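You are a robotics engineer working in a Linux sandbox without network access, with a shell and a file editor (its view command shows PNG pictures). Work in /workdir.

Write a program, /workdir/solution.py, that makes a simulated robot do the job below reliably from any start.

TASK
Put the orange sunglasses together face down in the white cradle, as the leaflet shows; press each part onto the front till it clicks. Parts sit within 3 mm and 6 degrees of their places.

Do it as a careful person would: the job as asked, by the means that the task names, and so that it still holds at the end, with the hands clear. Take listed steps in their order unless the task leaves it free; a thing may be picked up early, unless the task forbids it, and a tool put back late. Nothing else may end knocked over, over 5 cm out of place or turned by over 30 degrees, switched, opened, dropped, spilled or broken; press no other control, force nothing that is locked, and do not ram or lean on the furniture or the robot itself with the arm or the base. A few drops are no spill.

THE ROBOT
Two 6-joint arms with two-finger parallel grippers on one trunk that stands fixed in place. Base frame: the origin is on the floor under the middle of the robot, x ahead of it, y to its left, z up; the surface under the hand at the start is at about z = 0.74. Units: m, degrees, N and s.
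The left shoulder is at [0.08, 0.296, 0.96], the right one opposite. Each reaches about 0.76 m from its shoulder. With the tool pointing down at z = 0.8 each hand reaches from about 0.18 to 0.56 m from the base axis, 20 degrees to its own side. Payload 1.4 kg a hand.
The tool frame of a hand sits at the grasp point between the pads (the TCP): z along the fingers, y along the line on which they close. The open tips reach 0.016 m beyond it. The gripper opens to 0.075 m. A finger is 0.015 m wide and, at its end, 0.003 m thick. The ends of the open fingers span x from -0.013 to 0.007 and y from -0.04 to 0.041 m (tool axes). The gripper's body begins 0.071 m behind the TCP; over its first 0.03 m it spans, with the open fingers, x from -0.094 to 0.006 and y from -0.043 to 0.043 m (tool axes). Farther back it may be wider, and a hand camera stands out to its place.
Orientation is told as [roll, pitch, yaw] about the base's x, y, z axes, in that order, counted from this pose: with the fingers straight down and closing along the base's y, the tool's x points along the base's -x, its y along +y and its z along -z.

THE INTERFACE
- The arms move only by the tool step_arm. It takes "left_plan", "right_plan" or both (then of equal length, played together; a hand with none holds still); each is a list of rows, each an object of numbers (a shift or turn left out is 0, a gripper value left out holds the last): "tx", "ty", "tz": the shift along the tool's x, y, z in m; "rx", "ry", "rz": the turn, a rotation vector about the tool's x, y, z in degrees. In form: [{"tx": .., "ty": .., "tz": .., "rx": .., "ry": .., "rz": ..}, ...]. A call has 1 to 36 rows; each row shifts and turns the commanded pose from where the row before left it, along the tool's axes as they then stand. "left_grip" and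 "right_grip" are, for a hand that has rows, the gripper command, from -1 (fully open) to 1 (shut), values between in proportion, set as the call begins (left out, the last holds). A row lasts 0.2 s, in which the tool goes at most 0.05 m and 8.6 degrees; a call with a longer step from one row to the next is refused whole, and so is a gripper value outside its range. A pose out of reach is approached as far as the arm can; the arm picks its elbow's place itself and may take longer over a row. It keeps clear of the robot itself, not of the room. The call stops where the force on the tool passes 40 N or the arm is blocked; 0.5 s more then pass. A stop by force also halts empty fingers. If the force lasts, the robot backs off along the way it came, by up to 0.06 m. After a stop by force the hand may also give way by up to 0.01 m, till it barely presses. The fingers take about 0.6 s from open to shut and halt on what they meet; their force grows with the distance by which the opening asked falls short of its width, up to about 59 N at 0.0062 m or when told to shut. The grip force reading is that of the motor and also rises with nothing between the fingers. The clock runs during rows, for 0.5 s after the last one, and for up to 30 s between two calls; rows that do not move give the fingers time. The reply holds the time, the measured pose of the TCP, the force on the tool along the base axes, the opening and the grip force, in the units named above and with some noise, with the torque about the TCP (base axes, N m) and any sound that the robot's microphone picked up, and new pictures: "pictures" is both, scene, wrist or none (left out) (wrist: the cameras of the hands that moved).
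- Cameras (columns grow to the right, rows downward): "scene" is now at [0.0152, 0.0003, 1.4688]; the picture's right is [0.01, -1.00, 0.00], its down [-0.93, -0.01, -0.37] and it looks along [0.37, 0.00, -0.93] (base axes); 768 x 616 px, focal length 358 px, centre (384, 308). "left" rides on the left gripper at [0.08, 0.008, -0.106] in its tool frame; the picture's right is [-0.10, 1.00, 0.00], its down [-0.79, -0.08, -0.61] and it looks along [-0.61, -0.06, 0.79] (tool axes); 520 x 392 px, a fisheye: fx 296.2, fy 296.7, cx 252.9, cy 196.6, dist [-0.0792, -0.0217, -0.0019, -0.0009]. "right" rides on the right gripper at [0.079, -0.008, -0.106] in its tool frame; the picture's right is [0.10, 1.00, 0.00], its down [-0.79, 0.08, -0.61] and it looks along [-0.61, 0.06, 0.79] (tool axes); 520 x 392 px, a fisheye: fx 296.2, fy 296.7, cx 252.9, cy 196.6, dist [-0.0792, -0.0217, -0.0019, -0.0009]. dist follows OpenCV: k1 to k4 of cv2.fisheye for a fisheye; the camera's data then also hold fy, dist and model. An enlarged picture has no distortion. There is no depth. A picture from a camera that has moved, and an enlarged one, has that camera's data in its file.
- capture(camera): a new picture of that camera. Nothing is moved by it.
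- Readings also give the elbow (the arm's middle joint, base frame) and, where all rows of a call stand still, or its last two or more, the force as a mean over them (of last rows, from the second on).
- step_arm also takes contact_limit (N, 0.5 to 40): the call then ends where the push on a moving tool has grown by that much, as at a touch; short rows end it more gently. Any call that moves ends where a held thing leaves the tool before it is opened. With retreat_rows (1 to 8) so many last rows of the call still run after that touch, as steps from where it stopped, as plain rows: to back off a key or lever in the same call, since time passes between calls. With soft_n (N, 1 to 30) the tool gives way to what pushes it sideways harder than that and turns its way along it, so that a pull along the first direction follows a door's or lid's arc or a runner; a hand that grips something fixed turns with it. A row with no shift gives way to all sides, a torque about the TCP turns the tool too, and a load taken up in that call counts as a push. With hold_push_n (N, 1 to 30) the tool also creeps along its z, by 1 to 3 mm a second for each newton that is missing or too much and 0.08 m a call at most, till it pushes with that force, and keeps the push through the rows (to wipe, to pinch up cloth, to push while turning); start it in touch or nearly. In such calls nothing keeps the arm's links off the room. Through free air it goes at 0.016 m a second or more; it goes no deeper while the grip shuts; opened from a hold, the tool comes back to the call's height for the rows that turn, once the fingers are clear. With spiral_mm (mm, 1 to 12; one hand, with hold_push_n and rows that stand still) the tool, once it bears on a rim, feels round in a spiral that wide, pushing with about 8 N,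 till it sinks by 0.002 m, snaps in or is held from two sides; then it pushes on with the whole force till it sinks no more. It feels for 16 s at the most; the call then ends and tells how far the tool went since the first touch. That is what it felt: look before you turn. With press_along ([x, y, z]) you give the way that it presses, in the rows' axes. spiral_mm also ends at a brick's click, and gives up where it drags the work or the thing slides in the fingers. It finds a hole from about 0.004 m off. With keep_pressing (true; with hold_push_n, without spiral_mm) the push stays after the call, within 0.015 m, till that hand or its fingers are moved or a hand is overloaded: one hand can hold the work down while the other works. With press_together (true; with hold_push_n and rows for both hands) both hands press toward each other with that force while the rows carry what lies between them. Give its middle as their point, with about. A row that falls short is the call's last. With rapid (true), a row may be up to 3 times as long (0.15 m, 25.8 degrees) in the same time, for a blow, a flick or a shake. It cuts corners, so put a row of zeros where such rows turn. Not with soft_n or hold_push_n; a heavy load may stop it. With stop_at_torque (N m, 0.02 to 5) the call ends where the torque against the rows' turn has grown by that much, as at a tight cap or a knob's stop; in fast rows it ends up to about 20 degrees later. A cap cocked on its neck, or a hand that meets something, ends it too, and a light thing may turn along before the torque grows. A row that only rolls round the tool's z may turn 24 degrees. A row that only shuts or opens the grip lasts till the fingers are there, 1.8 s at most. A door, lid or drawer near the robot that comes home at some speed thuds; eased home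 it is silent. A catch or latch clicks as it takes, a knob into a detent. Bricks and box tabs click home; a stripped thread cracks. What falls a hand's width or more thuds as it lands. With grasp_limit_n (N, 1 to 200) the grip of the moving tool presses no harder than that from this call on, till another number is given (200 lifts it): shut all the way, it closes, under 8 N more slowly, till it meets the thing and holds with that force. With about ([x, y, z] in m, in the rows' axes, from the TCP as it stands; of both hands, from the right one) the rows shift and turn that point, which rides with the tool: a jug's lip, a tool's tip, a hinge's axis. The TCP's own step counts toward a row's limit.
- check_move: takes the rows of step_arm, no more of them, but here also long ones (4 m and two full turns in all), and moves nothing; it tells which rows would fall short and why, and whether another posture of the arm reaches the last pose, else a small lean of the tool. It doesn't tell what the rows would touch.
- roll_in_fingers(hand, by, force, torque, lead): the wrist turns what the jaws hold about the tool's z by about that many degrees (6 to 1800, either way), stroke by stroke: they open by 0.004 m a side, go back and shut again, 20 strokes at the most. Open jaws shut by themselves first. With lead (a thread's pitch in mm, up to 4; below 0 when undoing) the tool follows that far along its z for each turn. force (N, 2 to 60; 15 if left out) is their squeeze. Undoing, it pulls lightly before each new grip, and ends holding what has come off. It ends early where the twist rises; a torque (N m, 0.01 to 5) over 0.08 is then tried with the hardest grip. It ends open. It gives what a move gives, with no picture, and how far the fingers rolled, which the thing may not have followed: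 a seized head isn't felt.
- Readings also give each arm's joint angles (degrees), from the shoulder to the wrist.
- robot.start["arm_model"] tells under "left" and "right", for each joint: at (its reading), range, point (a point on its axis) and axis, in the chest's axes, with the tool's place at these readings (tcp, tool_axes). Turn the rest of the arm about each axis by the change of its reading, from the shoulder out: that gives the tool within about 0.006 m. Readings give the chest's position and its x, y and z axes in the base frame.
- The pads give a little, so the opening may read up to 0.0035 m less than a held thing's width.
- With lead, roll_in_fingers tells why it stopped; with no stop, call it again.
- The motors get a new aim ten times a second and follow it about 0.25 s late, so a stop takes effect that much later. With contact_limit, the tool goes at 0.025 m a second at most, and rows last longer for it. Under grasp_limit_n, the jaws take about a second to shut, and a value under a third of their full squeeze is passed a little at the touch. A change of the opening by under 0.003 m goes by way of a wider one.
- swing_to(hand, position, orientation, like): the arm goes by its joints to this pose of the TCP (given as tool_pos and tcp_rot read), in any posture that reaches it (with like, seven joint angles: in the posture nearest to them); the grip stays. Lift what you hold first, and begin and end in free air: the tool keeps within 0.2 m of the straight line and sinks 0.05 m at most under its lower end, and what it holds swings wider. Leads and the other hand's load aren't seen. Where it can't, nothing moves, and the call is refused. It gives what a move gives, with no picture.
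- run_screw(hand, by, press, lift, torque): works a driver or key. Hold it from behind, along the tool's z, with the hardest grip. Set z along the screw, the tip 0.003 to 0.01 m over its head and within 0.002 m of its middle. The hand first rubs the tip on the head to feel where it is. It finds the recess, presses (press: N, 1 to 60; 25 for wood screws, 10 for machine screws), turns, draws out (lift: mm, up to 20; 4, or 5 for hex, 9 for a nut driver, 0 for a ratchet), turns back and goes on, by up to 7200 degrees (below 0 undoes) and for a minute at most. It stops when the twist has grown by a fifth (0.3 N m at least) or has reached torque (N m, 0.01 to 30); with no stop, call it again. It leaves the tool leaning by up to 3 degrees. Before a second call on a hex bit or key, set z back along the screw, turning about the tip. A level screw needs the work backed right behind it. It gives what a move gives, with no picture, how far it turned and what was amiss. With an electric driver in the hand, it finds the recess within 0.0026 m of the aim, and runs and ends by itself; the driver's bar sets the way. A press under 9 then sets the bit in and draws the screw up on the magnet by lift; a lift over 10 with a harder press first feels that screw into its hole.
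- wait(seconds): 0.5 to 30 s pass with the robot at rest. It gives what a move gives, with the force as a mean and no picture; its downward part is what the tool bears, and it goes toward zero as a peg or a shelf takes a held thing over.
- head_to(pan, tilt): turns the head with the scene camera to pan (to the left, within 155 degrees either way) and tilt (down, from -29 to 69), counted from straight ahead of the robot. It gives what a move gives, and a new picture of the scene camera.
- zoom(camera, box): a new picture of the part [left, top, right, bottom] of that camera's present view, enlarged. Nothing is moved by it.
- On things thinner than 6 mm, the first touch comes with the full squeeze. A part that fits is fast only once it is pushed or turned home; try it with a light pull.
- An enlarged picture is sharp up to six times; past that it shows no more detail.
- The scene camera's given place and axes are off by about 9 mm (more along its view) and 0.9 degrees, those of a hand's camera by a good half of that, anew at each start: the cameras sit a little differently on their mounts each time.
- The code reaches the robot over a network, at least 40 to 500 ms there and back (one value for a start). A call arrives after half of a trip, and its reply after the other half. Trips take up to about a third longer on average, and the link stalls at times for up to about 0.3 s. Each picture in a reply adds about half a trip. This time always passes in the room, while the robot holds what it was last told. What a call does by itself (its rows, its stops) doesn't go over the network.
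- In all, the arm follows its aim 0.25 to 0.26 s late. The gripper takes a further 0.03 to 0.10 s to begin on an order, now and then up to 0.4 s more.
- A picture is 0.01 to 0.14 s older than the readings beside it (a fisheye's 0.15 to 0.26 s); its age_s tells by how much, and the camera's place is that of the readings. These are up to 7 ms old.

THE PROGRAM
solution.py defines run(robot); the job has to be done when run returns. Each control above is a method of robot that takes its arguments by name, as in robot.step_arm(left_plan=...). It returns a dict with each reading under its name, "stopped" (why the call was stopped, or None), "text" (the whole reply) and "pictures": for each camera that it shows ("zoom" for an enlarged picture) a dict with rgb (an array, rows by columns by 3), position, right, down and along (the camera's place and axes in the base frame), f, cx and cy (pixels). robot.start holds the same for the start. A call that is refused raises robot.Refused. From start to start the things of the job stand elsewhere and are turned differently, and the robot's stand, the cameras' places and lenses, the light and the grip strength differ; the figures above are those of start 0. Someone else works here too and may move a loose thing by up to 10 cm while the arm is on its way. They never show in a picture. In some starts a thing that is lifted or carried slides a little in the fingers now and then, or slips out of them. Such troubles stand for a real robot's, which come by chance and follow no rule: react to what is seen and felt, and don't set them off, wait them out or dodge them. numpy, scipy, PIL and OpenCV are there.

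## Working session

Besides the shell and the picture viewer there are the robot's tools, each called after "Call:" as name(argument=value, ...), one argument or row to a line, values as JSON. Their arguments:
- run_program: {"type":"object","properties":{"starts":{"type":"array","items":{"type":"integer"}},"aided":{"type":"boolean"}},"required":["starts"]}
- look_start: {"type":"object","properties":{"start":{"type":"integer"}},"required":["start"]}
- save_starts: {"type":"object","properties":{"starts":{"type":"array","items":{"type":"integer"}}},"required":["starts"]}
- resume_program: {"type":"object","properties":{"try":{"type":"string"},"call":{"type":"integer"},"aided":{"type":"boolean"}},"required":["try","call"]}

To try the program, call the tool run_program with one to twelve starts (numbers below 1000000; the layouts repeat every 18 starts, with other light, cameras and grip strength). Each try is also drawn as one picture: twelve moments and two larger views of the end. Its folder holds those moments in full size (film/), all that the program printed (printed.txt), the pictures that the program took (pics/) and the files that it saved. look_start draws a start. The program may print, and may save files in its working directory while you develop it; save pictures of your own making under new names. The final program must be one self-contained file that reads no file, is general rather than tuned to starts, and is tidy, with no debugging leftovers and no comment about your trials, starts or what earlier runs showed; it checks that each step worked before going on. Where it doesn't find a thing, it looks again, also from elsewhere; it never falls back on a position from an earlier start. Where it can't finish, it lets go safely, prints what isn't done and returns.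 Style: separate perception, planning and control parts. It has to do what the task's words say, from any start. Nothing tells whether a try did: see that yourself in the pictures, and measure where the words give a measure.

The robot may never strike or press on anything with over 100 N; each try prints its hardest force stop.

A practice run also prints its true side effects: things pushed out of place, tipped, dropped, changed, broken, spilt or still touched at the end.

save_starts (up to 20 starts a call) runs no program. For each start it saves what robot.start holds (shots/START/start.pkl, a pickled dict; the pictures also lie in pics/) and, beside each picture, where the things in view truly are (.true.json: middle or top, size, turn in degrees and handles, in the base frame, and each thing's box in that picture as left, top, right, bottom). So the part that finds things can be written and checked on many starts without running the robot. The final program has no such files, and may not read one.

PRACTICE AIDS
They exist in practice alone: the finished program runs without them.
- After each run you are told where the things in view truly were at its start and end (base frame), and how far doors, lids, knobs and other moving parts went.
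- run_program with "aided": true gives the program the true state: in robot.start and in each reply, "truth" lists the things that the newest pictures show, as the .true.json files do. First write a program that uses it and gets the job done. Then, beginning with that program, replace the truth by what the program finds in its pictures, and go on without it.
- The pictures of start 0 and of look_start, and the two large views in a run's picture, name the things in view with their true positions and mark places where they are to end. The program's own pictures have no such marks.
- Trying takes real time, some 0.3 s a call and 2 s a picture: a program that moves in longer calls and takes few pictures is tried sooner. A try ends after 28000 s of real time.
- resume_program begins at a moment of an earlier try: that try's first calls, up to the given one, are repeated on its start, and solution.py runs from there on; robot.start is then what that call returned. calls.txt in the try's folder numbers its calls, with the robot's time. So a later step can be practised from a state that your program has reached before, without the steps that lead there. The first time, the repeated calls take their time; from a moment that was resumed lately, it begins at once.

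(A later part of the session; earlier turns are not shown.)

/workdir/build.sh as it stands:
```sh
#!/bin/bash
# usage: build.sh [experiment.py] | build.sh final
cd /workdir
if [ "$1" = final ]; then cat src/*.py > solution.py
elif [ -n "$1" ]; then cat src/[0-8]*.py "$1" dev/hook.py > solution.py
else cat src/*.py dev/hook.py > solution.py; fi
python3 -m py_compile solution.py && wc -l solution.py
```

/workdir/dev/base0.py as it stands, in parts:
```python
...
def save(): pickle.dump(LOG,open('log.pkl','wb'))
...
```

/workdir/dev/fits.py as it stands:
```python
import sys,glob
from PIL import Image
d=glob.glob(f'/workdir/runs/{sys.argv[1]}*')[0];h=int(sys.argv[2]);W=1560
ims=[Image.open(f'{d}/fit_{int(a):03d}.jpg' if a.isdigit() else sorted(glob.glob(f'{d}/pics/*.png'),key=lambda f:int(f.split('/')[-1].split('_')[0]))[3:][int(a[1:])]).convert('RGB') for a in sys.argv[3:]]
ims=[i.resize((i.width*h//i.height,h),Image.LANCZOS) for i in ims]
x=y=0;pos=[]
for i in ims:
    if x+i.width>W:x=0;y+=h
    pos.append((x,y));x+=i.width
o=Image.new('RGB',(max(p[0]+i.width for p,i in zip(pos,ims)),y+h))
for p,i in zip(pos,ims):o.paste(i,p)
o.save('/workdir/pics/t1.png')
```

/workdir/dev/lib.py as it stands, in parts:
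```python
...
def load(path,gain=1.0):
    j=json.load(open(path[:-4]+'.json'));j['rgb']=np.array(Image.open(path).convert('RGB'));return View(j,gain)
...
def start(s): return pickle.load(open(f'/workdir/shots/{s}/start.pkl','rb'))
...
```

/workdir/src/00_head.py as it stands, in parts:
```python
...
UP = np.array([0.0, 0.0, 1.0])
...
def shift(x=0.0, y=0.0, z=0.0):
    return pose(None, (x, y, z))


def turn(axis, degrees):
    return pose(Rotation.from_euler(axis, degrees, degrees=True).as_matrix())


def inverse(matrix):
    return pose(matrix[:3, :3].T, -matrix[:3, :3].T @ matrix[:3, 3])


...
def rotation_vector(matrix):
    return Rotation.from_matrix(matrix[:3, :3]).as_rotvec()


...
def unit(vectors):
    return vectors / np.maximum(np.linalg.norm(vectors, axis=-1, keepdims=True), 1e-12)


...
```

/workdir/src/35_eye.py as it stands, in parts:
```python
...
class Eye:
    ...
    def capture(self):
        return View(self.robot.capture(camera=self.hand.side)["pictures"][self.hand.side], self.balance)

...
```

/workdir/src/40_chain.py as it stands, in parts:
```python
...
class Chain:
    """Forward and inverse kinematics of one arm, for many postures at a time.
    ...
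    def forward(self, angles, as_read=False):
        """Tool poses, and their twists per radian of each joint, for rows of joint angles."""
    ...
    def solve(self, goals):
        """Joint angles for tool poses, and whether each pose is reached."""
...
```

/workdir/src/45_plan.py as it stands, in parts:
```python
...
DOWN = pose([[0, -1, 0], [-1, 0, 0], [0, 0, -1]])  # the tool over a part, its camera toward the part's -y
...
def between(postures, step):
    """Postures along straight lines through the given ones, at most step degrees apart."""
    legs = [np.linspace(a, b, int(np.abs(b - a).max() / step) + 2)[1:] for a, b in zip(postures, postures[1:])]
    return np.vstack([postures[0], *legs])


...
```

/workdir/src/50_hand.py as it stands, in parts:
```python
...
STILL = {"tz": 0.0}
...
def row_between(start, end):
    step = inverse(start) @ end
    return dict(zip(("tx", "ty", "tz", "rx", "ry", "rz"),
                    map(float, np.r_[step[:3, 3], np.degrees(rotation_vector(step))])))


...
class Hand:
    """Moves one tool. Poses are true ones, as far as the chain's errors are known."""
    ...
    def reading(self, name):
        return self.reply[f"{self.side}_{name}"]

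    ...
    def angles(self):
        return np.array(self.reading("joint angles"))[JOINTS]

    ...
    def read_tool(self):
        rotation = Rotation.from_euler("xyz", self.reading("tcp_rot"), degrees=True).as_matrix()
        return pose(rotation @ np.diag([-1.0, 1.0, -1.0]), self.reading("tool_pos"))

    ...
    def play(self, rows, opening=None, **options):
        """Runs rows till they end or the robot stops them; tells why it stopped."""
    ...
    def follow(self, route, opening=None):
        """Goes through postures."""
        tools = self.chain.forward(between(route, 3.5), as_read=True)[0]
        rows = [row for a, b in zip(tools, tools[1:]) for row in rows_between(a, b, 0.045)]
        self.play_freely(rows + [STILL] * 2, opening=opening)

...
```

```bash
cd /workdir; python3 dev/fits.py 013 390 p73 p74 p75 94 p90 p91 p92 p93 && echo ok; grep -E "^(19[7-9]|20[0-8]|24[0-7]|30[0-9]|310) " runs/013_start0/trace.txt | cut -c1-330
```

```text
ok
197 step_arm right {'right_plan': 10} t 403.8 [0.4675, 0.0555, 0.7996] [1.3, 1.2, 1.8] 0.0122 32.5 None []
199 step_arm right {'right_plan': 4} t 405.7 [0.4664, 0.0551, 0.7931] [3.3, 3.8, 4.2] 0.0122 32.2 None []
201 step_arm right {'right_plan': 6, 'hold_push_n': 4, 'press_along': [0.26, 0.01, 0.97]} t 407.6 [0.4669, 0.0552, 0.7927] [3.3, 2.7, 5.9] 0.0122 32.0 None []
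202 step_arm right {'right_plan': 6, 'hold_push_n': 8, 'press_along': [0.26, 0.0, 0.97]} t 409.5 [0.4672, 0.0554, 0.7918] [-0.3, 0.5, 9.5] 0.0122 32.4 None []
203 step_arm right {'right_plan': 6, 'hold_push_n': 14, 'press_along': [0.26, 0.0, 0.97]} t 411.2 [0.4673, 0.0555, 0.7901] [-1.7, -0.5, 13.5] 0.0122 32.7 None []
205 step_arm right {'right_plan': 6, 'hold_push_n': 14, 'press_along': [0.26, 0.0, 0.97], 'spiral_mm': 4} t 417.0 [0.4681, 0.0578, 0.7882] [-1.3, -1.5, 1.4] 0.0122 32.6 stopped in row 6 (right hand): it sank and bears again, or is held from two sides; the commanded pose is now the measured one ['the right tool went since the fir
207 step_arm right {'right_plan': 4, 'right_grip': 0.49} t 418.8 [0.4723, 0.058, 0.7876] [-0.5, -2.4, 0.9] 0.019 0.6 None []
208 step_arm right {'right_plan': 6} t 420.6 [0.4703, 0.0578, 0.8169] [-6.0, -5.8, 0.4] 0.019 0.0 None []
240 step_arm left {'left_plan': 6} t 481.2 [0.4804, 0.0442, 0.7908] [-0.4, 0.3, 4.4] 0.0082 41.6 None []
242 step_arm left {'left_plan': 6, 'hold_push_n': 4, 'press_along': [0.34, 0.02, 0.94]} t 483.2 [0.4807, 0.0439, 0.7905] [0.0, 0.6, 6.4] 0.0082 41.2 None []
243 step_arm left {'left_plan': 6, 'hold_push_n': 8, 'press_along': [0.34, 0.02, 0.94]} t 485.0 [0.4809, 0.0435, 0.7896] [-5.1, 3.3, 5.4] 0.0082 41.9 None []
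244 step_arm left {'left_plan': 6, 'hold_push_n': 14, 'press_along': [0.34, 0.02, 0.94]} t 486.8 [0.4797, 0.043, 0.7832] [1.1, 0.2, 16.3] 0.0082 41.8 None ['heard: snap']
246 step_arm left {'left_plan': 4, 'left_grip': 0.6} t 488.6 [0.4812, 0.0429, 0.7813] [-4.2, 3.1, 10.1] 0.0153 0.1 None []
247 step_arm left {'left_plan': 6} t 490.4 [0.4805, 0.0428, 0.7969] [0.8, -0.5, -1.3] 0.015 0.0 None []
300 step_arm right {'right_plan': 10} t 603.6 [0.4635, 0.1231, 0.8793] [2.5, 5.4, 1.0] 0.0041 39.3 None []
301 step_arm right {'right_plan': 10} t 606.2 [0.4633, 0.1219, 0.8779] [0.9, 0.2, -1.4] 0.0041 38.6 None []
302 step_arm right {'right_plan': 3} t 607.4 [0.464, 0.1225, 0.8782] [2.3, 2.8, 1.5] 0.0041 38.3 None []
304 step_arm right {'right_plan': 6, 'hold_push_n': 4, 'press_along': [0.65, 0.01, 0.76]} t 609.3 [0.4639, 0.1216, 0.8683] [1.9, 5.6, 6.8] 0.0041 38.7 None []
305 step_arm right {'right_plan': 6, 'hold_push_n': 8, 'press_along': [0.65, 0.01, 0.76]} t 611.1 [0.4646, 0.122, 0.8676] [0.5, 3.9, 8.3] 0.0041 38.6 None []
306 step_arm right {'right_plan': 6, 'hold_push_n': 14, 'press_along': [0.65, 0.01, 0.76]} t 613.1 [0.4658, 0.1222, 0.866] [-2.9, 1.5, 14.9] 0.0041 38.4 None []
308 step_arm right {'right_plan': 6, 'hold_push_n': 14, 'press_along': [0.66, 0.01, 0.75], 'spiral_mm': 4} t 618.0 [0.4668, 0.124, 0.86] [-1.8, -2.8, 2.9] 0.0041 39.0 stopped in row 6 (right hand): it sank and bears again, or is held from two sides; the commanded pose is now the measured one ['the right tool went since the first
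310 step_arm right {'right_plan': 4, 'right_grip': 0.36} t 620.6 [0.467, 0.1243, 0.8609] [-0.9, -0.5, 0.1] 0.0241 0.1 None []
```

View /workdir/pics/t1.png

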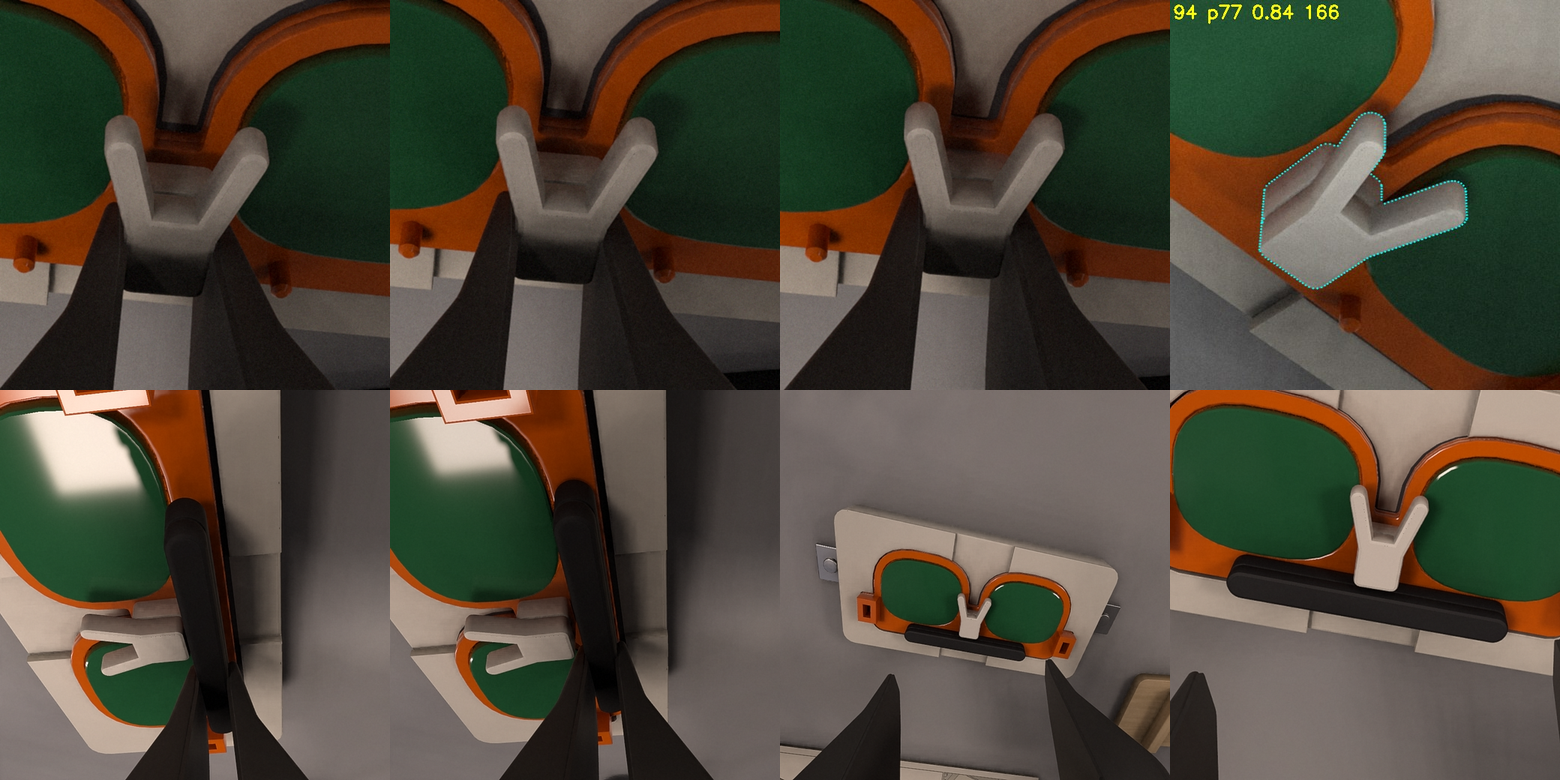

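```bash
cd /workdir; python3 dev/fits.py 013 390 117 119 121 p102 p110 p111 138 141 && echo ok; grep -E "^(205|308) " runs/013_start0/trace.txt | cut -c240-700; sed -n 96,101p runs/013_start0/printed.txt
```

```text
ok
m two sides; the commanded pose is now the measured one ['the right tool went since the first touch: [0.0013, 0.0005, -0.0042]', 'heard: snap', 'stopped in row 6 (right hand): it sank and bears again, or is held from two sides; the commanded pose is now the measured one']
two sides; the commanded pose is now the measured one ['the right tool went since the first touch: [0.0014, 0.0005, -0.0089]', 'heard: snap', 'stopped in row 6 (right hand): it sank and bears again, or is held from two sides; the commanded pose is now the measured one']
[249 f113 p92] play 0.48 [-0.1 -1.2  0.  -0.  -0.  -0.1]
[250 f114 p93] part 0.94 [ 0.3  0.7 -1.4  0.7  0.1  0.1]
[254 f116 p96] found ['(486.4,-177.7,760.0 yaw -94.3 tilt 0.0)', '(482.6,-237.2,760.0 yaw -94.8 tilt 0.0)']
[254 f116 p96] == left temple right lean 40
[256 f117 p97] seen (492.3,-180.3,757.4 yaw -92.3 tilt 0.3) [  1.9   3.2 -94.2   0.6  -0.    1. ]
[259 f118 p98] seen (490.5,-181.7,756.5 yaw -91.9 tilt 0.6) [ -1.5   1.4 -84.8   0.2  -0.1   0.6]
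```

View /workdir/pics/t1.png

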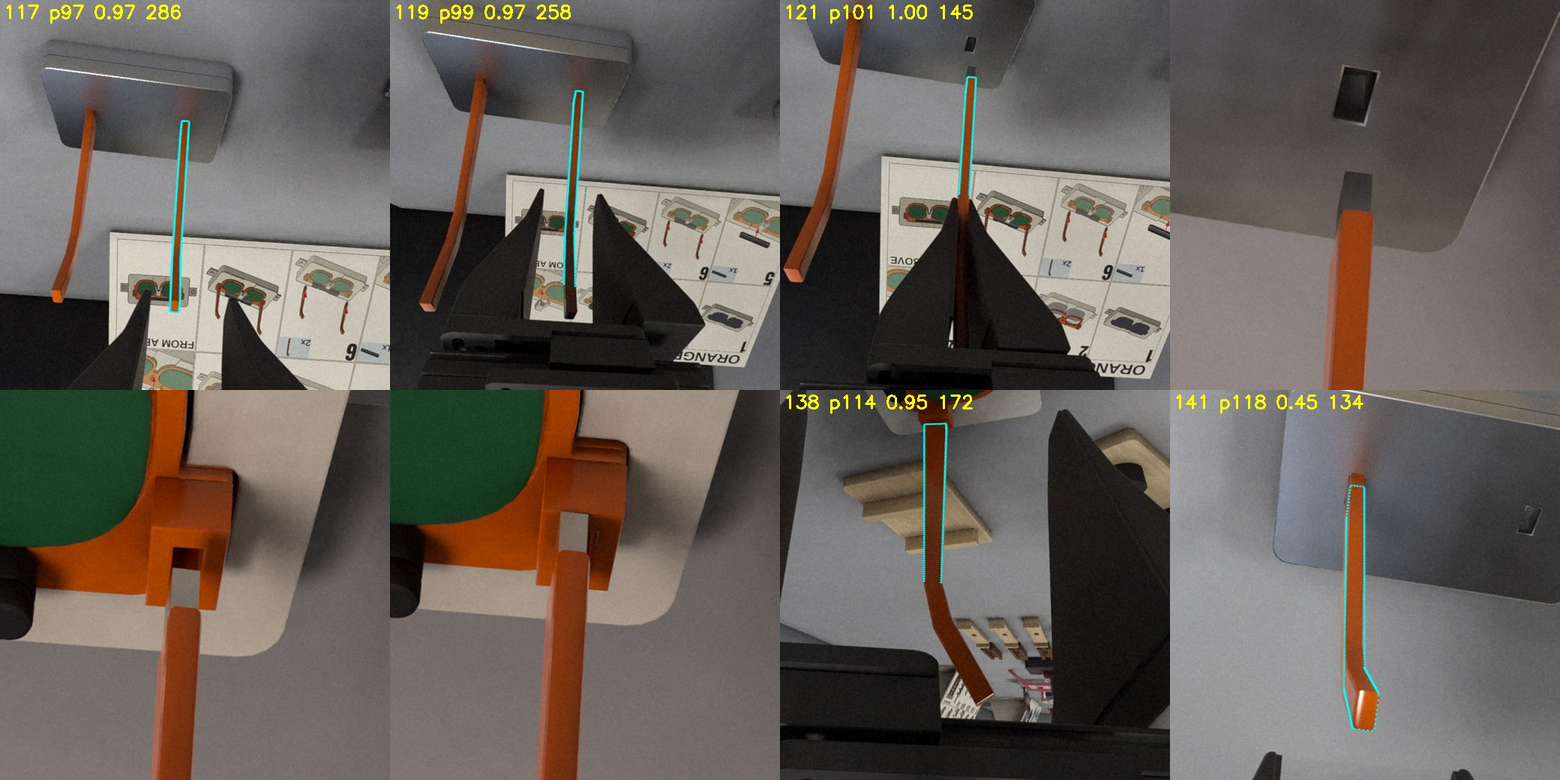

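```bash
cd /workdir; awk '$1>=76 && $1<=105 || $1>=173 && $1<=199 || $1>=271 && $1<=302' runs/013_start0/trace.txt | sed -e "s/step_arm//; s/{'[a-z]*_plan'://; s/None \[\]//" | cut -c1-100; sed -n 85,92p runs/013_start0/calls.txt | cut -c1-600
```

```text
76  left  10} t 139.3 [0.4533, 0.0249, 0.7979] [-0.8, 0.4, 1.3] 0.0398 33.4 
77  left  10} t 141.9 [0.4542, 0.0235, 0.7958] [0.2, -0.9, 0.9] 0.0398 33.7 
78  left  10} t 144.6 [0.4551, 0.0233, 0.7972] [-0.4, 0.3, 1.6] 0.0398 33.8 
81  left  10} t 147.8 [0.4555, 0.0254, 0.7944] [-1.6, -0.1, 0.6] 0.0398 33.9 
82  left  11} t 150.6 [0.4571, 0.0238, 0.798] [-3.7, 2.5, 0.8] 0.0398 33.7 
83  left  10} t 153.2 [0.4567, 0.0243, 0.797] [-6.1, 4.6, 0.4] 0.0398 33.9 
85  left  10} t 156.3 [0.456, 0.0253, 0.7959] [1.6, -0.2, 0.4] 0.0398 33.5 
86  left  10} t 158.9 [0.4561, 0.0251, 0.7949] [3.7, -2.2, 0.0] 0.0398 33.9 
87  left  10} t 161.5 [0.4569, 0.0255, 0.7961] [2.6, -2.2, 0.8] 0.0398 33.9 
88  left  10} t 164.1 [0.4562, 0.0256, 0.7944] [4.0, -3.4, -0.7] 0.0398 34.3 
89  left  10} t 166.8 [0.4568, 0.0247, 0.7985] [0.1, -1.1, 0.6] 0.0398 33.9 
90  left  10} t 169.4 [0.4569, 0.0243, 0.7976] [-1.4, 0.9, 1.2] 0.0398 33.8 
92  left  10} t 172.4 [0.4555, 0.0256, 0.7934] [-2.7, 2.4, -0.7] 0.0398 34.0 
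93  left  11} t 175.2 [0.4571, 0.0245, 0.7986] [1.5, -1.4, 1.3] 0.0398 33.9 
94  left  10} t 177.8 [0.4578, 0.0243, 0.7996] [-0.7, 0.7, 1.6] 0.0398 33.9 
95  left  10} t 180.4 [0.4566, 0.0257, 0.7952] [-0.2, 0.1, 0.8] 0.0398 33.7 
96  left  10} t 183.1 [0.4572, 0.0247, 0.7965] [0.3, 0.4, 1.0] 0.0398 34.9 
98  left  10} t 186.1 [0.4546, 0.0259, 0.7928] [0.2, -0.2, -1.3] 0.0398 33.5 
99  left  11} t 188.9 [0.4566, 0.0239, 0.7986] [-3.6, 2.5, 1.7] 0.0398 34.1 
100  left  10} t 191.6 [0.4572, 0.0259, 0.7961] [1.0, -0.8, 0.8] 0.0398 33.8 
101  left  10} t 194.2 [0.4554, 0.0249, 0.7952] [-3.4, 1.8, 0.6] 0.0398 33.9 
102  left  10} t 196.8 [0.456, 0.0262, 0.7924] [4.8, -3.7, 0.0] 0.0398 33.8 
103  left  11} t 199.6 [0.4563, 0.0247, 0.7978] [-1.1, 1.2, 0.4] 0.0398 34.2 
104  left  6} t 201.4 [0.4574, 0.0232, 0.785] [-2.2, 0.7, 1.4] 0.0398 33.5 
105  left  4, 'left_grip': -0.24} t 203.0 [0.4589, 0.0225, 0.7833] [-1.8, 1.7, 2.0] 0.0469 0.0 
173  right  10} t 348.9 [0.4669, 0.0549, 0.797] [0.9, 1.8, -1.2] 0.0122 32.4 
174  right  11} t 351.7 [0.4665, 0.0564, 0.7988] [6.3, 6.5, -0.6] 0.0122 32.8 
175  right  10} t 354.3 [0.4685, 0.0575, 0.8055] [-0.1, -0.6, 1.6] 0.0122 32.6 
176  right  10} t 356.9 [0.4664, 0.0554, 0.798] [2.3, 3.2, 0.5] 0.0122 32.3 
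177  right  11} t 359.8 [0.4664, 0.0551, 0.7981] [4.5, 4.3, -0.5] 0.0122 32.9 
178  right  11} t 362.6 [0.4666, 0.0554, 0.8001] [6.1, 5.0, -0.7] 0.0122 32.8 
181  right  10} t 365.8 [0.4695, 0.0567, 0.8041] [2.4, 2.2, 0.5] 0.0122 32.9 
182  right  10} t 368.4 [0.4679, 0.0555, 0.803] [-6.2, -4.8, 0.4] 0.0122 32.0 
183  right  10} t 371.0 [0.4687, 0.0563, 0.8028] [0.8, 0.5, 2.2] 0.0122 32.2 
184  right  10} t 373.6 [0.4689, 0.0565, 0.8026] [0.2, 0.8, 2.4] 0.0122 32.6 
185  right  10} t 376.3 [0.468, 0.0556, 0.8005] [-2.5, -0.9, 1.3] 0.0122 33.1 
186  right  10} t 378.9 [0.4681, 0.0548, 0.8017] [-3.5, -2.2, 1.1] 0.0122 32.4 
188  right  10} t 382.0 [0.4668, 0.0547, 0.7962] [4.3, 3.1, 0.4] 0.0122 32.7 
189  right  11} t 384.8 [0.4686, 0.0554, 0.8027] [1.7, 0.9, 1.8] 0.0122 32.5 
190  right  10} t 387.4 [0.4681, 0.0561, 0.7998] [-3.3, -2.8, 1.5] 0.0122 33.2 
191  right  10} t 390.1 [0.4663, 0.0544, 0.7959] [4.5, 4.7, 0.4] 0.0122 32.5 
192  right  11} t 392.9 [0.4684, 0.056, 0.802] [1.4, 2.8, 0.3] 0.0122 32.6 
193  right  10} t 395.5 [0.4682, 0.0559, 0.8024] [1.1, 1.0, 1.0] 0.0122 31.8 
195  right  10} t 398.6 [0.4675, 0.0546, 0.7992] [-0.7, 0.7, 0.8] 0.0122 32.6 
196  right  10} t 401.2 [0.4677, 0.0562, 0.8018] [-0.4, -0.1, 0.9] 0.0122 31.9 
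197  right  10} t 403.8 [0.4675, 0.0555, 0.7996] [1.3, 1.2, 1.8] 0.0122 32.5 
199  right  4} t 405.7 [0.4664, 0.0551, 0.7931] [3.3, 3.8, 4.2] 0.0122 32.2 
271  right  10} t 537.6 [0.4601, 0.1195, 0.8749] [0.7, 1.0, -0.8] 0.0041 38.2 
272  right  11} t 540.4 [0.4619, 0.1245, 0.8802] [4.0, 7.0, 0.4] 0.0041 38.4 
273  right  10} t 543.0 [0.4613, 0.1241, 0.8793] [4.5, 6.9, -0.5] 0.0041 38.1 
274  right  10} t 545.6 [0.4622, 0.1241, 0.8809] [3.9, 6.7, 0.8] 0.0041 38.6 
275  right  10} t 548.3 [0.4618, 0.1242, 0.8826] [2.9, 4.1, 0.6] 0.0041 38.2 
276  right  10} t 550.9 [0.4622, 0.1241, 0.881] [2.7, 4.6, 0.4] 0.0041 38.1 
279  right  10} t 554.2 [0.463, 0.1223, 0.8784] [1.7, 4.8, -1.5] 0.0041 38.2 
280  right  11} t 557.0 [0.4637, 0.1222, 0.8838] [4.4, 6.2, 0.3] 0.0041 38.2 
281  right  10} t 559.6 [0.4636, 0.1235, 0.8861] [2.3, 3.2, 0.5] 0.0041 38.7 
282  right  10} t 562.3 [0.4635, 0.1219, 0.8767] [1.2, 3.1, -0.5] 0.0041 38.6 
283  right  11} t 565.1 [0.4642, 0.1236, 0.8864] [1.3, 3.1, 1.0] 0.0041 38.6 
284  right  10} t 567.7 [0.4628, 0.1214, 0.877] [0.1, -0.9, -0.9] 0.0041 38.2 
286  right  11} t 571.0 [0.4651, 0.1243, 0.8876] [0.9, 2.2, 0.7] 0.0041 38.4 
287  right  10} t 573.6 [0.4632, 0.1223, 0.8774] [3.6, 7.5, 0.5] 0.0041 38.7 
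288  right  11} t 576.4 [0.4636, 0.1237, 0.8837] [3.5, 5.7, 0.6] 0.0041 39.1 
289  right  10} t 579.0 [0.4638, 0.1226, 0.8821] [3.3, 6.2, 1.0] 0.0041 38.3 
291  right  10} t 582.0 [0.4628, 0.1232, 0.8811] [1.8, 4.4, 0.1] 0.0041 38.5 
292  right  10} t 584.6 [0.4628, 0.122, 0.8806] [3.6, 7.1, 0.0] 0.0041 38.4 
293  right  10} t 587.2 [0.463, 0.1228, 0.8829] [-2.6, -4.4, -1.5] 0.0041 38.5 
294  right  10} t 589.9 [0.463, 0.1223, 0.8803] [3.6, 5.0, -0.5] 0.0041 37.9 
296  right  10} t 592.9 [0.4632, 0.123, 0.8808] [4.1, 7.2, 0.3] 0.0041 38.8 
297  right  10} t 595.5 [0.4639, 0.122, 0.884] [1.8, 2.3, 0.9] 0.0041 38.7 
298  right  10} t 598.1 [0.4633, 0.1226, 0.8788] [0.4, 1.2, -1.2] 0.0041 38.0 
299  right  11} t 600.9 [0.4644, 0.1231, 0.8878] [2.0, 2.0, 1.9] 0.0041 37.9 
300  right  10} t 603.6 [0.4635, 0.1231, 0.8793] [2.5, 5.4, 1.0] 0.0041 39.3 
301  right  10} t 606.2 [0.4633, 0.1219, 0.8779] [0.9, 0.2, -1.4] 0.0041 38.6 
302  right  3} t 607.4 [0.464, 0.1225, 0.8782] [2.3, 2.8, 1.5] 0.0041 38.3 
85 156.3 s step_arm
86 158.9 s step_arm
87 161.5 s step_arm
88 164.1 s step_arm
89 166.8 s step_arm
90 169.4 s step_arm
91 169.5 s capture
92 172.4 s step_arm
```

```bash
cd /workdir; for r in 004 005 006 007 008; do echo "== $r"; ls runs/${r}_start0 | tr '\n' ' '; wc -l runs/${r}_start0/printed.txt; done; cat dev/an3.py dev/an5.py | cut -c1-220
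```

```text
== 004
calls.txt film film.png log.pkl pics printed.txt solution.py 96 runs/004_start0/printed.txt
== 005
calls.txt film film.png log.pkl pics printed.txt solution.py 23 runs/005_start0/printed.txt
== 006
calls.txt film film.png log.pkl pics printed.txt solution.py 37 runs/006_start0/printed.txt
== 007
film film.png pics printed.txt solution.py 12 runs/007_start0/printed.txt
== 008
calls.txt film film.png log.pkl pics printed.txt solution.py 0 runs/008_start0/printed.txt
exec(open('/workdir/dev/models.py').read())
import base0
from scipy.optimize import least_squares
L=pickle.load(open('runs/006_start0/log.pkl','rb'));st=pickle.load(open('shots/0/start.pkl','rb'))
K=base0.Kin(st,'left');N=inverse(View(st['pictures']['left']).camera)@tool_of(st,'left')
X=N@from_twist(np.array([-7.2,-5.1,4.5,.7,-.2,-.2])/np.repeat([1e3,57.3],3))
D=[]
for k,(name,W) in enumerate([('front',flat([.533,.283,.764],-83)@shift(0,-.003,0)),('cradle',flat([.455,.05,.76],-90)),('bar',flat([.561,.12,.74],107))]):
    pls=pickle.load(open(f'dev/{name}.pkl','rb'))[1]
    for p,pl in zip([p for p in L if p['name']==name+'_fish'],pls):
        q=np.array(json.loads([x for x in p['extra'].split('\n') if x.startswith('left_joint')][0].split(': ')[1]))[[0,1,3,4,5,6]]
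        D.append((k,W,q,View(p).camera@N,inverse(pl)@X))
def res(x,show=False):
    out=[]
    for k,W,q,read,rel in D:
        if k==1: W=W@from_twist(np.r_[x[6:9]/1e3,0,0,x[9]/57.3])
        true=W@rel;A=K.fk(q)[0];B=K.fk(q+x[:6])[0];pred=read@inverse(A)@B
        e=np.r_[(true-pred)[:3,3]*1e3,np.degrees(rotation_vector(true@inverse(pred)))]
        if show:print(k,np.round(q),np.round(e,1))
        out+=list(e/[1,1,1,.3,.3,.3]*(0.3 if k==2 else 1))
    return np.r_[out,x[:6]/3]
r=least_squares(res,np.zeros(10));print(np.round(r.x,2));res(r.x,True)
exec(open('/workdir/dev/models.py').read())
S=cradle(dict(PC,g=1.09,cx=87.9,cy0=-39.8,cy1=46.0,cr=7.9,slot=18.1))
out={}
for s in range(18):
    st=pickle.load(open(f'shots/{s}/start.pkl','rb'));v=View(st['pictures']['scene']);Ci=inverse(v.camera)
    th={t['name']:t for c in('scene','left','right') for t in json.load(open(f'shots/{s}/pics/000_{c}.true.json'))['things']}
    best=None
    for pl in search(S,v,Ci@flat([.45,.05,.76],-90),29,(-20,-10,0,10,20),keep=2)+search(S,v,Ci@flat([.45,.05,.76],-90),80,(-20,-10,0,10,20),keep=2):
        W=v.camera@pl;o=v.camera[:3,3];p=o+(W[:3,3]-o)*(0.76-o[2])/(W[2,3]-o[2])
        f=refine(S,[v],Ci@flat(p,yaw_of(W)),slack=(.03,.03,.002,.01,.01,.2),reaches=(5,4,3,3,2,2))
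        if best is None or f.support>best.support:best=f
    W=v.camera@best.place;out[s]=W
    print(s,round(best.support,2),np.round(W[:3,3],3),round(yaw_of(W)),'rL %.2f rR %.2f'%(np.hypot(W[0,3]-.06,W[1,3]-.3),np.hypot(W[0,3]-.06,W[1,3]+.3)),[th[k]['centre'][:2]+[th[k]['yaw']] for k in th if k=='leaflet'])
pickle.dump(out,open('dev/cradles.pkl','wb'))
```

```bash
cd /workdir; cat > dev/exp3.py <<'E'

def run(robot):
    h=Hand(robot,'right');c=h.chain;L=[]
    q0=c.solve(shift(.46,.05,.83)@turn('z',-90)@DOWN@turn('y',-15))[0][0]
    st=dict(q=h.angles.copy())
    def to(qs,tag,still=0):
        T=c.forward(np.vstack([st['q']]+list(qs)))[0];st['q']=qs[-1]
        h.play([row_between(a,b) for a,b in zip(T,T[1:])]+[STILL]*still)
        L.append((tag,qs[-1]-q0,h.angles-q0,h.read_tool,h.reading('ft_force'),h.reading('ft_torque')))
    to(between([st['q'],q0],2.5)[1:],'go',3)
    P=np.array([1,-1,1,-1,1,1.])
    for s in np.r_[np.arange(.1,2.01,.1),np.arange(1.9,-2.01,-.1),np.arange(-1.9,.01,.1)]: to([q0+s*P],'ramp')
    for n in(1,3,8):
        for rep in range(3):
            for s in(1.5,-1.5):
                to(list(np.linspace(st['q'],q0+s*P,n+1)[1:]),f'step{n}')
                if rep==0: to([st['q']],f'wait{n}',3)
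    for rep in range(4):
        s=1.5*(-1)**rep
        to(list(np.linspace(st['q'],q0+s*P,4)[1:]),'pre')
        to([q0+a*(-1)**(i+rep+1)*P for i,a in enumerate(np.arange(1.1,0.05,-.1)) for _ in range(2)]+[q0],'dither',2)
    import pickle;pickle.dump((q0,L),open('log.pkl','wb'))
E
./build.sh dev/exp3.py
```

```text
1473 solution.py
```

Call:
run_program(
  starts=[0,4],
  aided=true,
)

```text
start 0: the program ran to its end; ended at 136 s after 113 calls; force stops 0; side effects: none; picture: runs/014_start0/film.png
truly, at the start (base frame, m): frame front middle [0.533, 0.283, 0.771], turned -83.0 degrees; sun lens middle [0.328, 0.321, 0.766], turned -62.0 degrees; sun lens middle [0.371, 0.242, 0.766], turned -62.0 degrees; nose pad middle [0.365, -0.057, 0.746], turned 61.0 degrees; brow bar middle [0.561, 0.12, 0.746], turned 107.0 degrees; temple arm middle [0.478, -0.18, 0.82], turned -94.0 degrees; temple arm middle [0.474, -0.24, 0.82], turned -94.0 degrees; lens holder middle [0.349, 0.281, 0.752], turned -62.0 degrees; frame rest middle [0.53, 0.283, 0.752], turned -83.0 degrees; temple holder middle [0.485, -0.21, 0.75], turned -94.0 degrees
truly, at the end (base frame, m): frame front middle [0.533, 0.283, 0.771], turned -83.0 degrees; sun lens middle [0.328, 0.321, 0.766], turned -62.0 degrees; sun lens middle [0.371, 0.242, 0.766], turned -62.0 degrees; nose pad middle [0.365, -0.057, 0.746], turned 61.0 degrees; brow bar middle [0.561, 0.12, 0.746], turned 107.0 degrees; temple arm middle [0.478, -0.18, 0.82], turned -94.0 degrees; temple arm middle [0.474, -0.24, 0.82], turned -94.0 degrees; lens holder middle [0.349, 0.281, 0.752], turned -62.0 degrees; frame rest middle [0.53, 0.283, 0.752], turned -83.0 degrees; temple holder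 middle [0.485, -0.21, 0.75], turned -94.0 degrees; leaflet middle [0.752, -0.045, 0.873], turned -89.0 degrees

start 4: the program ran to its end; ended at 147 s after 113 calls; force stops 0; side effects: none; picture: runs/014_start4/film.png
truly, at the start (base frame, m): frame front middle [0.485, 0.251, 0.771], turned -56.0 degrees; sun lens middle [0.252, 0.279, 0.766], turned -88.0 degrees; sun lens middle [0.256, 0.189, 0.766], turned -88.0 degrees; nose pad middle [0.348, -0.143, 0.746], turned 25.0 degrees; brow bar middle [0.547, 0.054, 0.746], turned 73.0 degrees; temple arm middle [0.48, -0.109, 0.82], turned -84.0 degrees; temple arm middle [0.487, -0.169, 0.82], turned -84.0 degrees; lens holder middle [0.254, 0.234, 0.752], turned -88.0 degrees; frame rest middle [0.483, 0.249, 0.752], turned -56.0 degrees; leaflet middle [0.71, 0.139, 0.873], turned -81.0 degrees; temple holder middle [0.492, -0.138, 0.75], turned -84.0 degrees
truly, at the end (base frame, m): frame front middle [0.485, 0.251, 0.771], turned -56.0 degrees; sun lens middle [0.252, 0.279, 0.766], turned -88.0 degrees; sun lens middle [0.256, 0.189, 0.766], turned -88.0 degrees; nose pad middle [0.348, -0.143, 0.746], turned 25.0 degrees; brow bar middle [0.547, 0.054, 0.746], turned 73.0 degrees; temple arm middle [0.51, -0.003, 0.742], turned -120.0 degrees; temple arm middle [0.463, -0.128, 0.82], turned -96.0 degrees; temple holder middle [0.481, -0.105, 0.75], turned -96.0 degrees; frame rest middle [0.483, 0.249, 0.752], turned -56.0 degrees; lens holder middle [0.254, 0.234, 0.752], turned -88.0 degrees; leaflet middle [0.71, 0.139, 0.873], turned -81.0 degrees
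```

```bash
cd /workdir; cat > dev/an6.py <<'E'
import pickle,numpy as np,cv2
from PIL import Image
im=np.full((520,1560,3),255,'u1')
for k,s in enumerate((0,4)):
    q0,L=pickle.load(open(f'runs/014_start{s}/log.pkl','rb'))
    R=[l for l in L if l[0]=='ramp'];c=np.array([l[1] for l in R]);m=np.array([l[2] for l in R]);off=(m-c).mean(0)
    for j in range(6):
        p=np.c_[130+260*j+c[:,j]*55,130+260*k-(m[:,j]-off[j])*55]
        cv2.line(im,(20+260*j,240+260*k),(240+260*j,20+260*k),(200,200,200));cv2.polylines(im,[np.int32(p*8)],False,(200,0,0),1,cv2.LINE_AA,3)
    if s==0:
        print(np.round(q0),np.round(off,2))
        for l in L:
            if l[0] not in('ramp','pre'):print(l[0],np.round(l[1][0],1),np.round(l[2]-l[1]-off,1),l[4])
Image.fromarray(im).save('pics/t1.png')
E
python3 dev/an6.py
```

```text
[ 41.  68.  32.  68. 100.  40.] [-0.04  0.32 -0.62  0.36 -0.05 -0.03]
go 0.0 [ 0.  -0.3  0.1  0.4 -0.3 -0.4] [-5.6, -5.7, -0.5]
step1 1.5 [-0.1 -0.1  0.9  0.2 -0.7 -0.8] [5.7, 4.7, -0.2]
wait1 1.5 [-0.1 -0.2  0.9 -0.2 -0.5 -0.6] [5.7, 5.4, 0.2]
step1 -1.5 [ 0.   0.3 -1.   0.2  0.5  0.7] [0.2, -0.2, 0.7]
wait1 -1.5 [ 0.   0.2 -0.7  0.2  0.4  0.7] [1.3, 0.6, 0.9]
step1 1.5 [-0.1  0.3  0.1  0.8 -0.8 -0.8] [4.9, 5.4, -0.3]
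step1 -1.5 [ 0.1 -0.  -0.4 -0.5  0.6  0.8] [-4.3, -3.8, 0.4]
step1 1.5 [ 0.   0.4 -0.4  0.7 -0.6 -0.5] [2.4, 1.3, -1.2]
step1 -1.5 [ 0.2 -1.   1.4 -1.2  1.   1. ] [-6.2, -5.8, -0.8]
step3 1.5 [ 0.   0.1 -0.3  0.4 -0.6 -0.8] [-4.4, -3.2, 0.1]
wait3 1.5 [ 0.   0.1 -0.8  0.4 -0.4 -0.6] [-5.4, -5.3, -0.2]
step3 -1.5 [ 0.  -0.8  1.2 -1.1  0.5  0.7] [-5.8, -4.4, -0.2]
wait3 -1.5 [ 0.  -0.8  1.1 -0.9  0.3  0.6] [-6.4, -4.9, 0.0]
step3 1.5 [ 0.   0.6 -0.5  1.  -0.6 -0.6] [5.6, 5.2, -0.7]
step3 -1.5 [ 0.  -0.5  0.5 -0.7  0.3  0.6] [-5.2, -3.6, 0.1]
step3 1.5 [ 0.   0.6 -0.8  1.  -0.5 -0.5] [-2.4, -1.3, 0.2]
step3 -1.5 [ 0.1 -0.1 -0.1 -0.3  0.6  0.6] [1.4, 0.3, 0.7]
step8 1.5 [ 0.   0.6 -0.5  0.8 -0.3 -0.4] [5.4, 4.3, -0.3]
wait8 1.5 [ 0.   0.6 -0.5  0.8 -0.2 -0.3] [-0.7, -1.2, -1.1]
step8 -1.5 [ 0.1 -0.4  0.4 -0.6  0.4  0.7] [-5.1, -3.8, 0.3]
wait8 -1.5 [ 0.  -0.3 -0.  -0.3  0.2  0.5] [-5.9, -4.5, -0.7]
step8 1.5 [ 0.   0.7 -0.7  0.9 -0.3 -0.4] [2.5, 1.2, -1.6]
step8 -1.5 [ 0.  -0.2 -0.1 -0.4  0.4  0.6] [-5.1, -4.0, -0.1]
step8 1.5 [-0.1  0.9 -1.9  1.  -0.6 -0.6] [-4.5, -4.6, -0.8]
step8 -1.5 [ 0.1 -1.   1.5 -1.3  0.4  0.7] [-4.5, -4.3, 0.3]
dither 0.0 [ 0.1 -0.2  0.2 -0.4 -0.1  0.1] [-4.8, -4.2, -1.2]
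dither 0.0 [ 0.   0.2 -0.1  0.3  0.   0.1] [4.4, 3.0, 0.7]
dither 0.0 [ 0.1  0.3 -0.8  0.3  0.1  0.2] [-4.1, -3.8, -1.5]
dither 0.0 [ 0.1  0.2 -0.5  0.1  0.   0.1] [-3.9, -3.5, -0.8]
```

View /workdir/pics/t1.png

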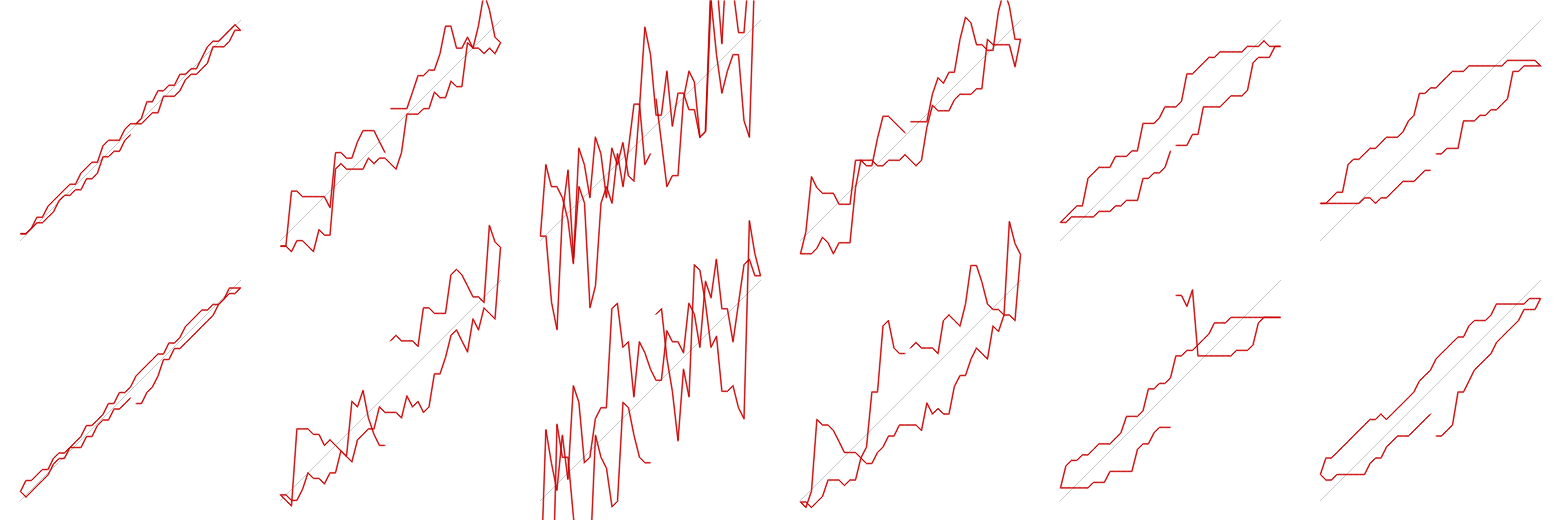

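```bash
cd /workdir; cat > dev/an6.py <<'E'
exec(open('/workdir/dev/lib.py').read())
im=np.full((600,1560,3),255,'u1')
s=0
q0,L=pickle.load(open(f'runs/014_start{s}/log.pkl','rb'));c=Chain(start(s),'right')
E=[]
for l in L:
    T=c.forward(q0+l[1])[0][0];r=unit(np.r_[T[:2,3]-c.points[0,:2],0]);B=np.array([r,np.cross(UP,r),UP])
    E.append(np.r_[B@(l[3][:3,3]-T[:3,3])*1e3,B@rotation_vector(l[3]@inverse(T))*57.3*3,B@l[4]/3])
E=np.array(E);E[:,:6]-=E[:,:6].mean(0)
for j in range(9):
    k=j//3;p=np.c_[20+13.5*np.arange(len(E)),100+200*k-E[:,j]*20]
    for d in range(-4,5):cv2.line(im,(0,100+200*k+20*d),(1560,100+200*k+20*d),(225,225,225) if d else (120,120,120))
    cv2.polylines(im,[np.int32(p*8)],False,[(200,0,0),(0,160,0),(0,0,220)][j%3],1,cv2.LINE_AA,3)
for i in(20,60,80,89,97,105):cv2.line(im,(int(20+13.5*i),0),(int(20+13.5*i),600),(150,150,150))
Image.fromarray(im).save('pics/t1.png')
E
python3 dev/an6.py
```

```text
(no output)
```

View /workdir/pics/t1.png

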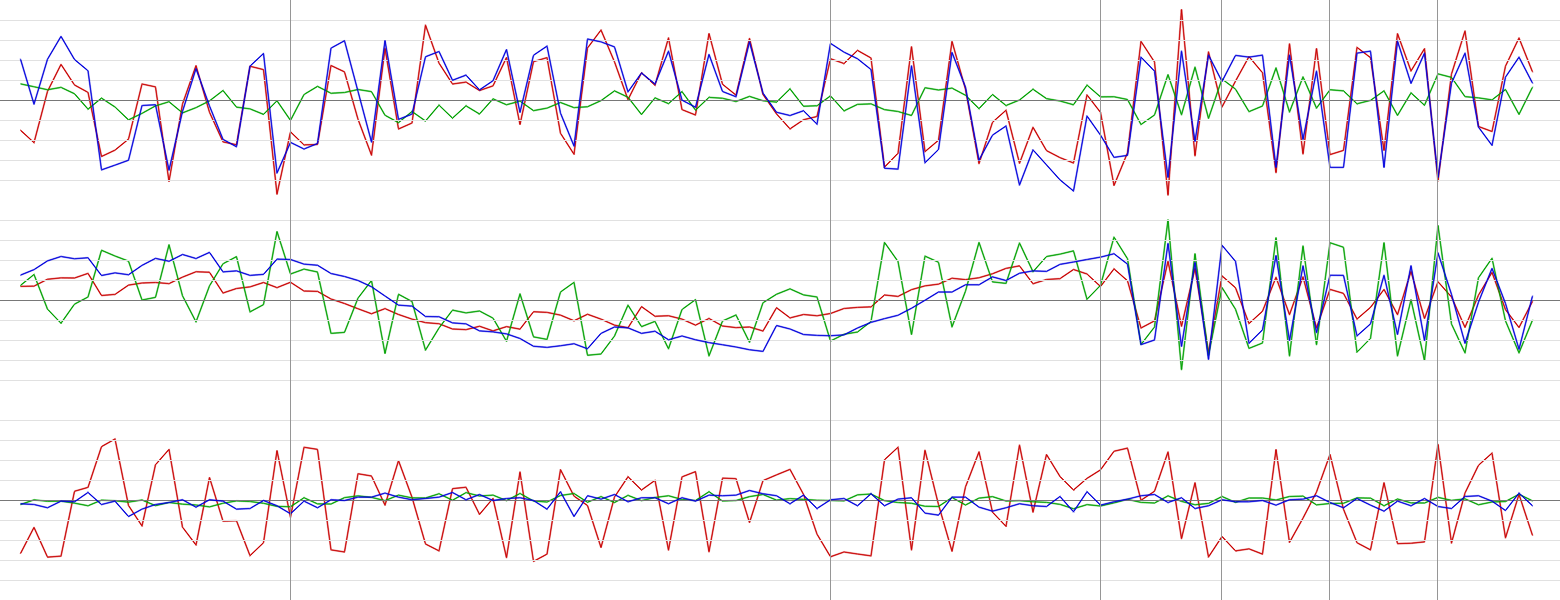

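```bash
cd /workdir; cat > dev/exp3.py <<'E'

def run(robot):
    h=Hand(robot,'right');c=h.chain
    for x,y,lean in((.46,.05,15),(.46,.05,35),(.38,-.05,10)):
        q0=c.solve(shift(x,y,.83)@turn('z',-90)@DOWN@turn('y',-lean))[0][0]
        h.follow([h.angles,q0]);p0=h.read_tool[:3,3];print('posture',np.round(q0))
        out=[]
        for i in range(14):
            r=robot.capture(camera='right');p=np.array(r['pictures']['right']['position'])
            if i==0:c0=p;t0=r.get('time_s',0);print(list(r))
            out.append(f"{r.get('time_s',0)-t0:.1f}:{(p-c0)[2]*1e3:.1f}")
        print('capture',*out)
        out=[]
        for i in range(10): h.play([STILL]);out.append(f"{(h.read_tool[2,3]-p0[2])*1e3:.1f}")
        print('still',*out);out=[]
        for i in range(10): h.reply=robot.wait(seconds=.5);out.append(f"{(h.read_tool[2,3]-p0[2])*1e3:.1f}")
        print('wait',*out);out=[]
        for i in range(5): h.reply=robot.wait(seconds=3);out.append(f"{(h.read_tool[2,3]-p0[2])*1e3:.1f}")
        print('wait3',*out)
E
./build.sh dev/exp3.py
```

```text
1470 solution.py
```

Call:
run_program(
  starts=[0],
  aided=true,
)

```text
start 0: the program ran to its end; ended at 127 s after 120 calls; force stops 0; side effects: none; picture: runs/015_start0/film.png
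truly, at the start (base frame, m): frame front middle [0.533, 0.283, 0.771], turned -83.0 degrees; sun lens middle [0.328, 0.321, 0.766], turned -62.0 degrees; sun lens middle [0.371, 0.242, 0.766], turned -62.0 degrees; nose pad middle [0.365, -0.057, 0.746], turned 61.0 degrees; brow bar middle [0.561, 0.12, 0.746], turned 107.0 degrees; temple arm middle [0.478, -0.18, 0.82], turned -94.0 degrees; temple arm middle [0.474, -0.24, 0.82], turned -94.0 degrees; lens holder middle [0.349, 0.281, 0.752], turned -62.0 degrees; frame rest middle [0.53, 0.283, 0.752], turned -83.0 degrees; temple holder middle [0.485, -0.21, 0.75], turned -94.0 degrees
truly, at the end (base frame, m): frame front middle [0.533, 0.283, 0.771], turned -83.0 degrees; sun lens middle [0.328, 0.321, 0.766], turned -62.0 degrees; sun lens middle [0.371, 0.242, 0.766], turned -62.0 degrees; nose pad middle [0.365, -0.057, 0.746], turned 61.0 degrees; brow bar middle [0.561, 0.12, 0.746], turned 107.0 degrees; temple arm middle [0.478, -0.18, 0.82], turned -94.0 degrees; temple arm middle [0.474, -0.24, 0.82], turned -94.0 degrees; temple holder middle [0.485, -0.21, 0.75], turned -94.0 degrees; lens holder middle [0.349, 0.281, 0.752], turned -62.0 degrees; frame rest middle [0.53, 0.283, 0.752], turned -83.0 degrees; leaflet middle [0.752, -0.045, 0.873], turned -89.0 degrees
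posture [ 41.  68.  32.  68. 100.  40.]
['stopped', 'text', 'taken', 'truth', 'pictures']
capture 0.0:0.0 0.0:-0.1 0.0:-0.1 0.0:-0.1 0.0:-0.2 0.0:-0.2 0.0:-0.2 0.0:-0.2 0.0:-0.2 0.0:-0.2 0.0:-0.2 0.0:-0.2 0.0:-0.2 0.0:-0.2
still -0.2 -0.2 -0.2 -0.3 -0.3 -0.3 -0.3 -0.4 -0.4 -0.4
wait -0.4 -0.5 -0.5 -0.5 -0.5 -0.5 -0.5 -0.5 -0.5 -0.5
wait3 -0.5 -0.5 -0.6 -0.6 -0.6
posture [ 46.  48.  74.  32. 114.  40.]
['stopped', 'text', 'taken', 'truth', 'pictures']
capture 0.0:0.0 0.0:0.0 0.0:0.0 0.0:0.0 0.0:0.0 0.0:0.0 0.0:0.0 0.0:0.0 0.0:0.0 0.0:0.1 0.0:0.1 0.0:0.1 0.0:0.1 0.0:0.1
still 0.2 0.2 0.3 0.3 0.4 0.4 0.5 0.5 0.5 0.6
wait 0.6 0.7 0.8 0.8 0.9 1.0 1.0 1.3 1.4 1.4
wait3 1.6 1.8 1.9 2.1 2.2
posture [37. 36. 91. 45. 96. 36.]
['stopped', 'text', 'taken', 'truth', 'pictures']
capture 0.0:0.0 0.0:0.0 0.0:0.0 0.0:0.0 0.0:0.0 0.0:0.1 0.0:0.1 0.0:0.1 0.0:0.1 0.0:0.1 0.0:0.1 0.0:0.1 0.0:0.1 0.0:0.1
still 0.2 0.3 0.3 0.4 0.4 0.5 0.5 0.5 0.5 0.5
wait 0.6 0.6 0.7 0.7 0.8 0.8 0.9 0.9 0.9 1.0
wait3 1.0 1.1 1.2 1.2 1.3
```

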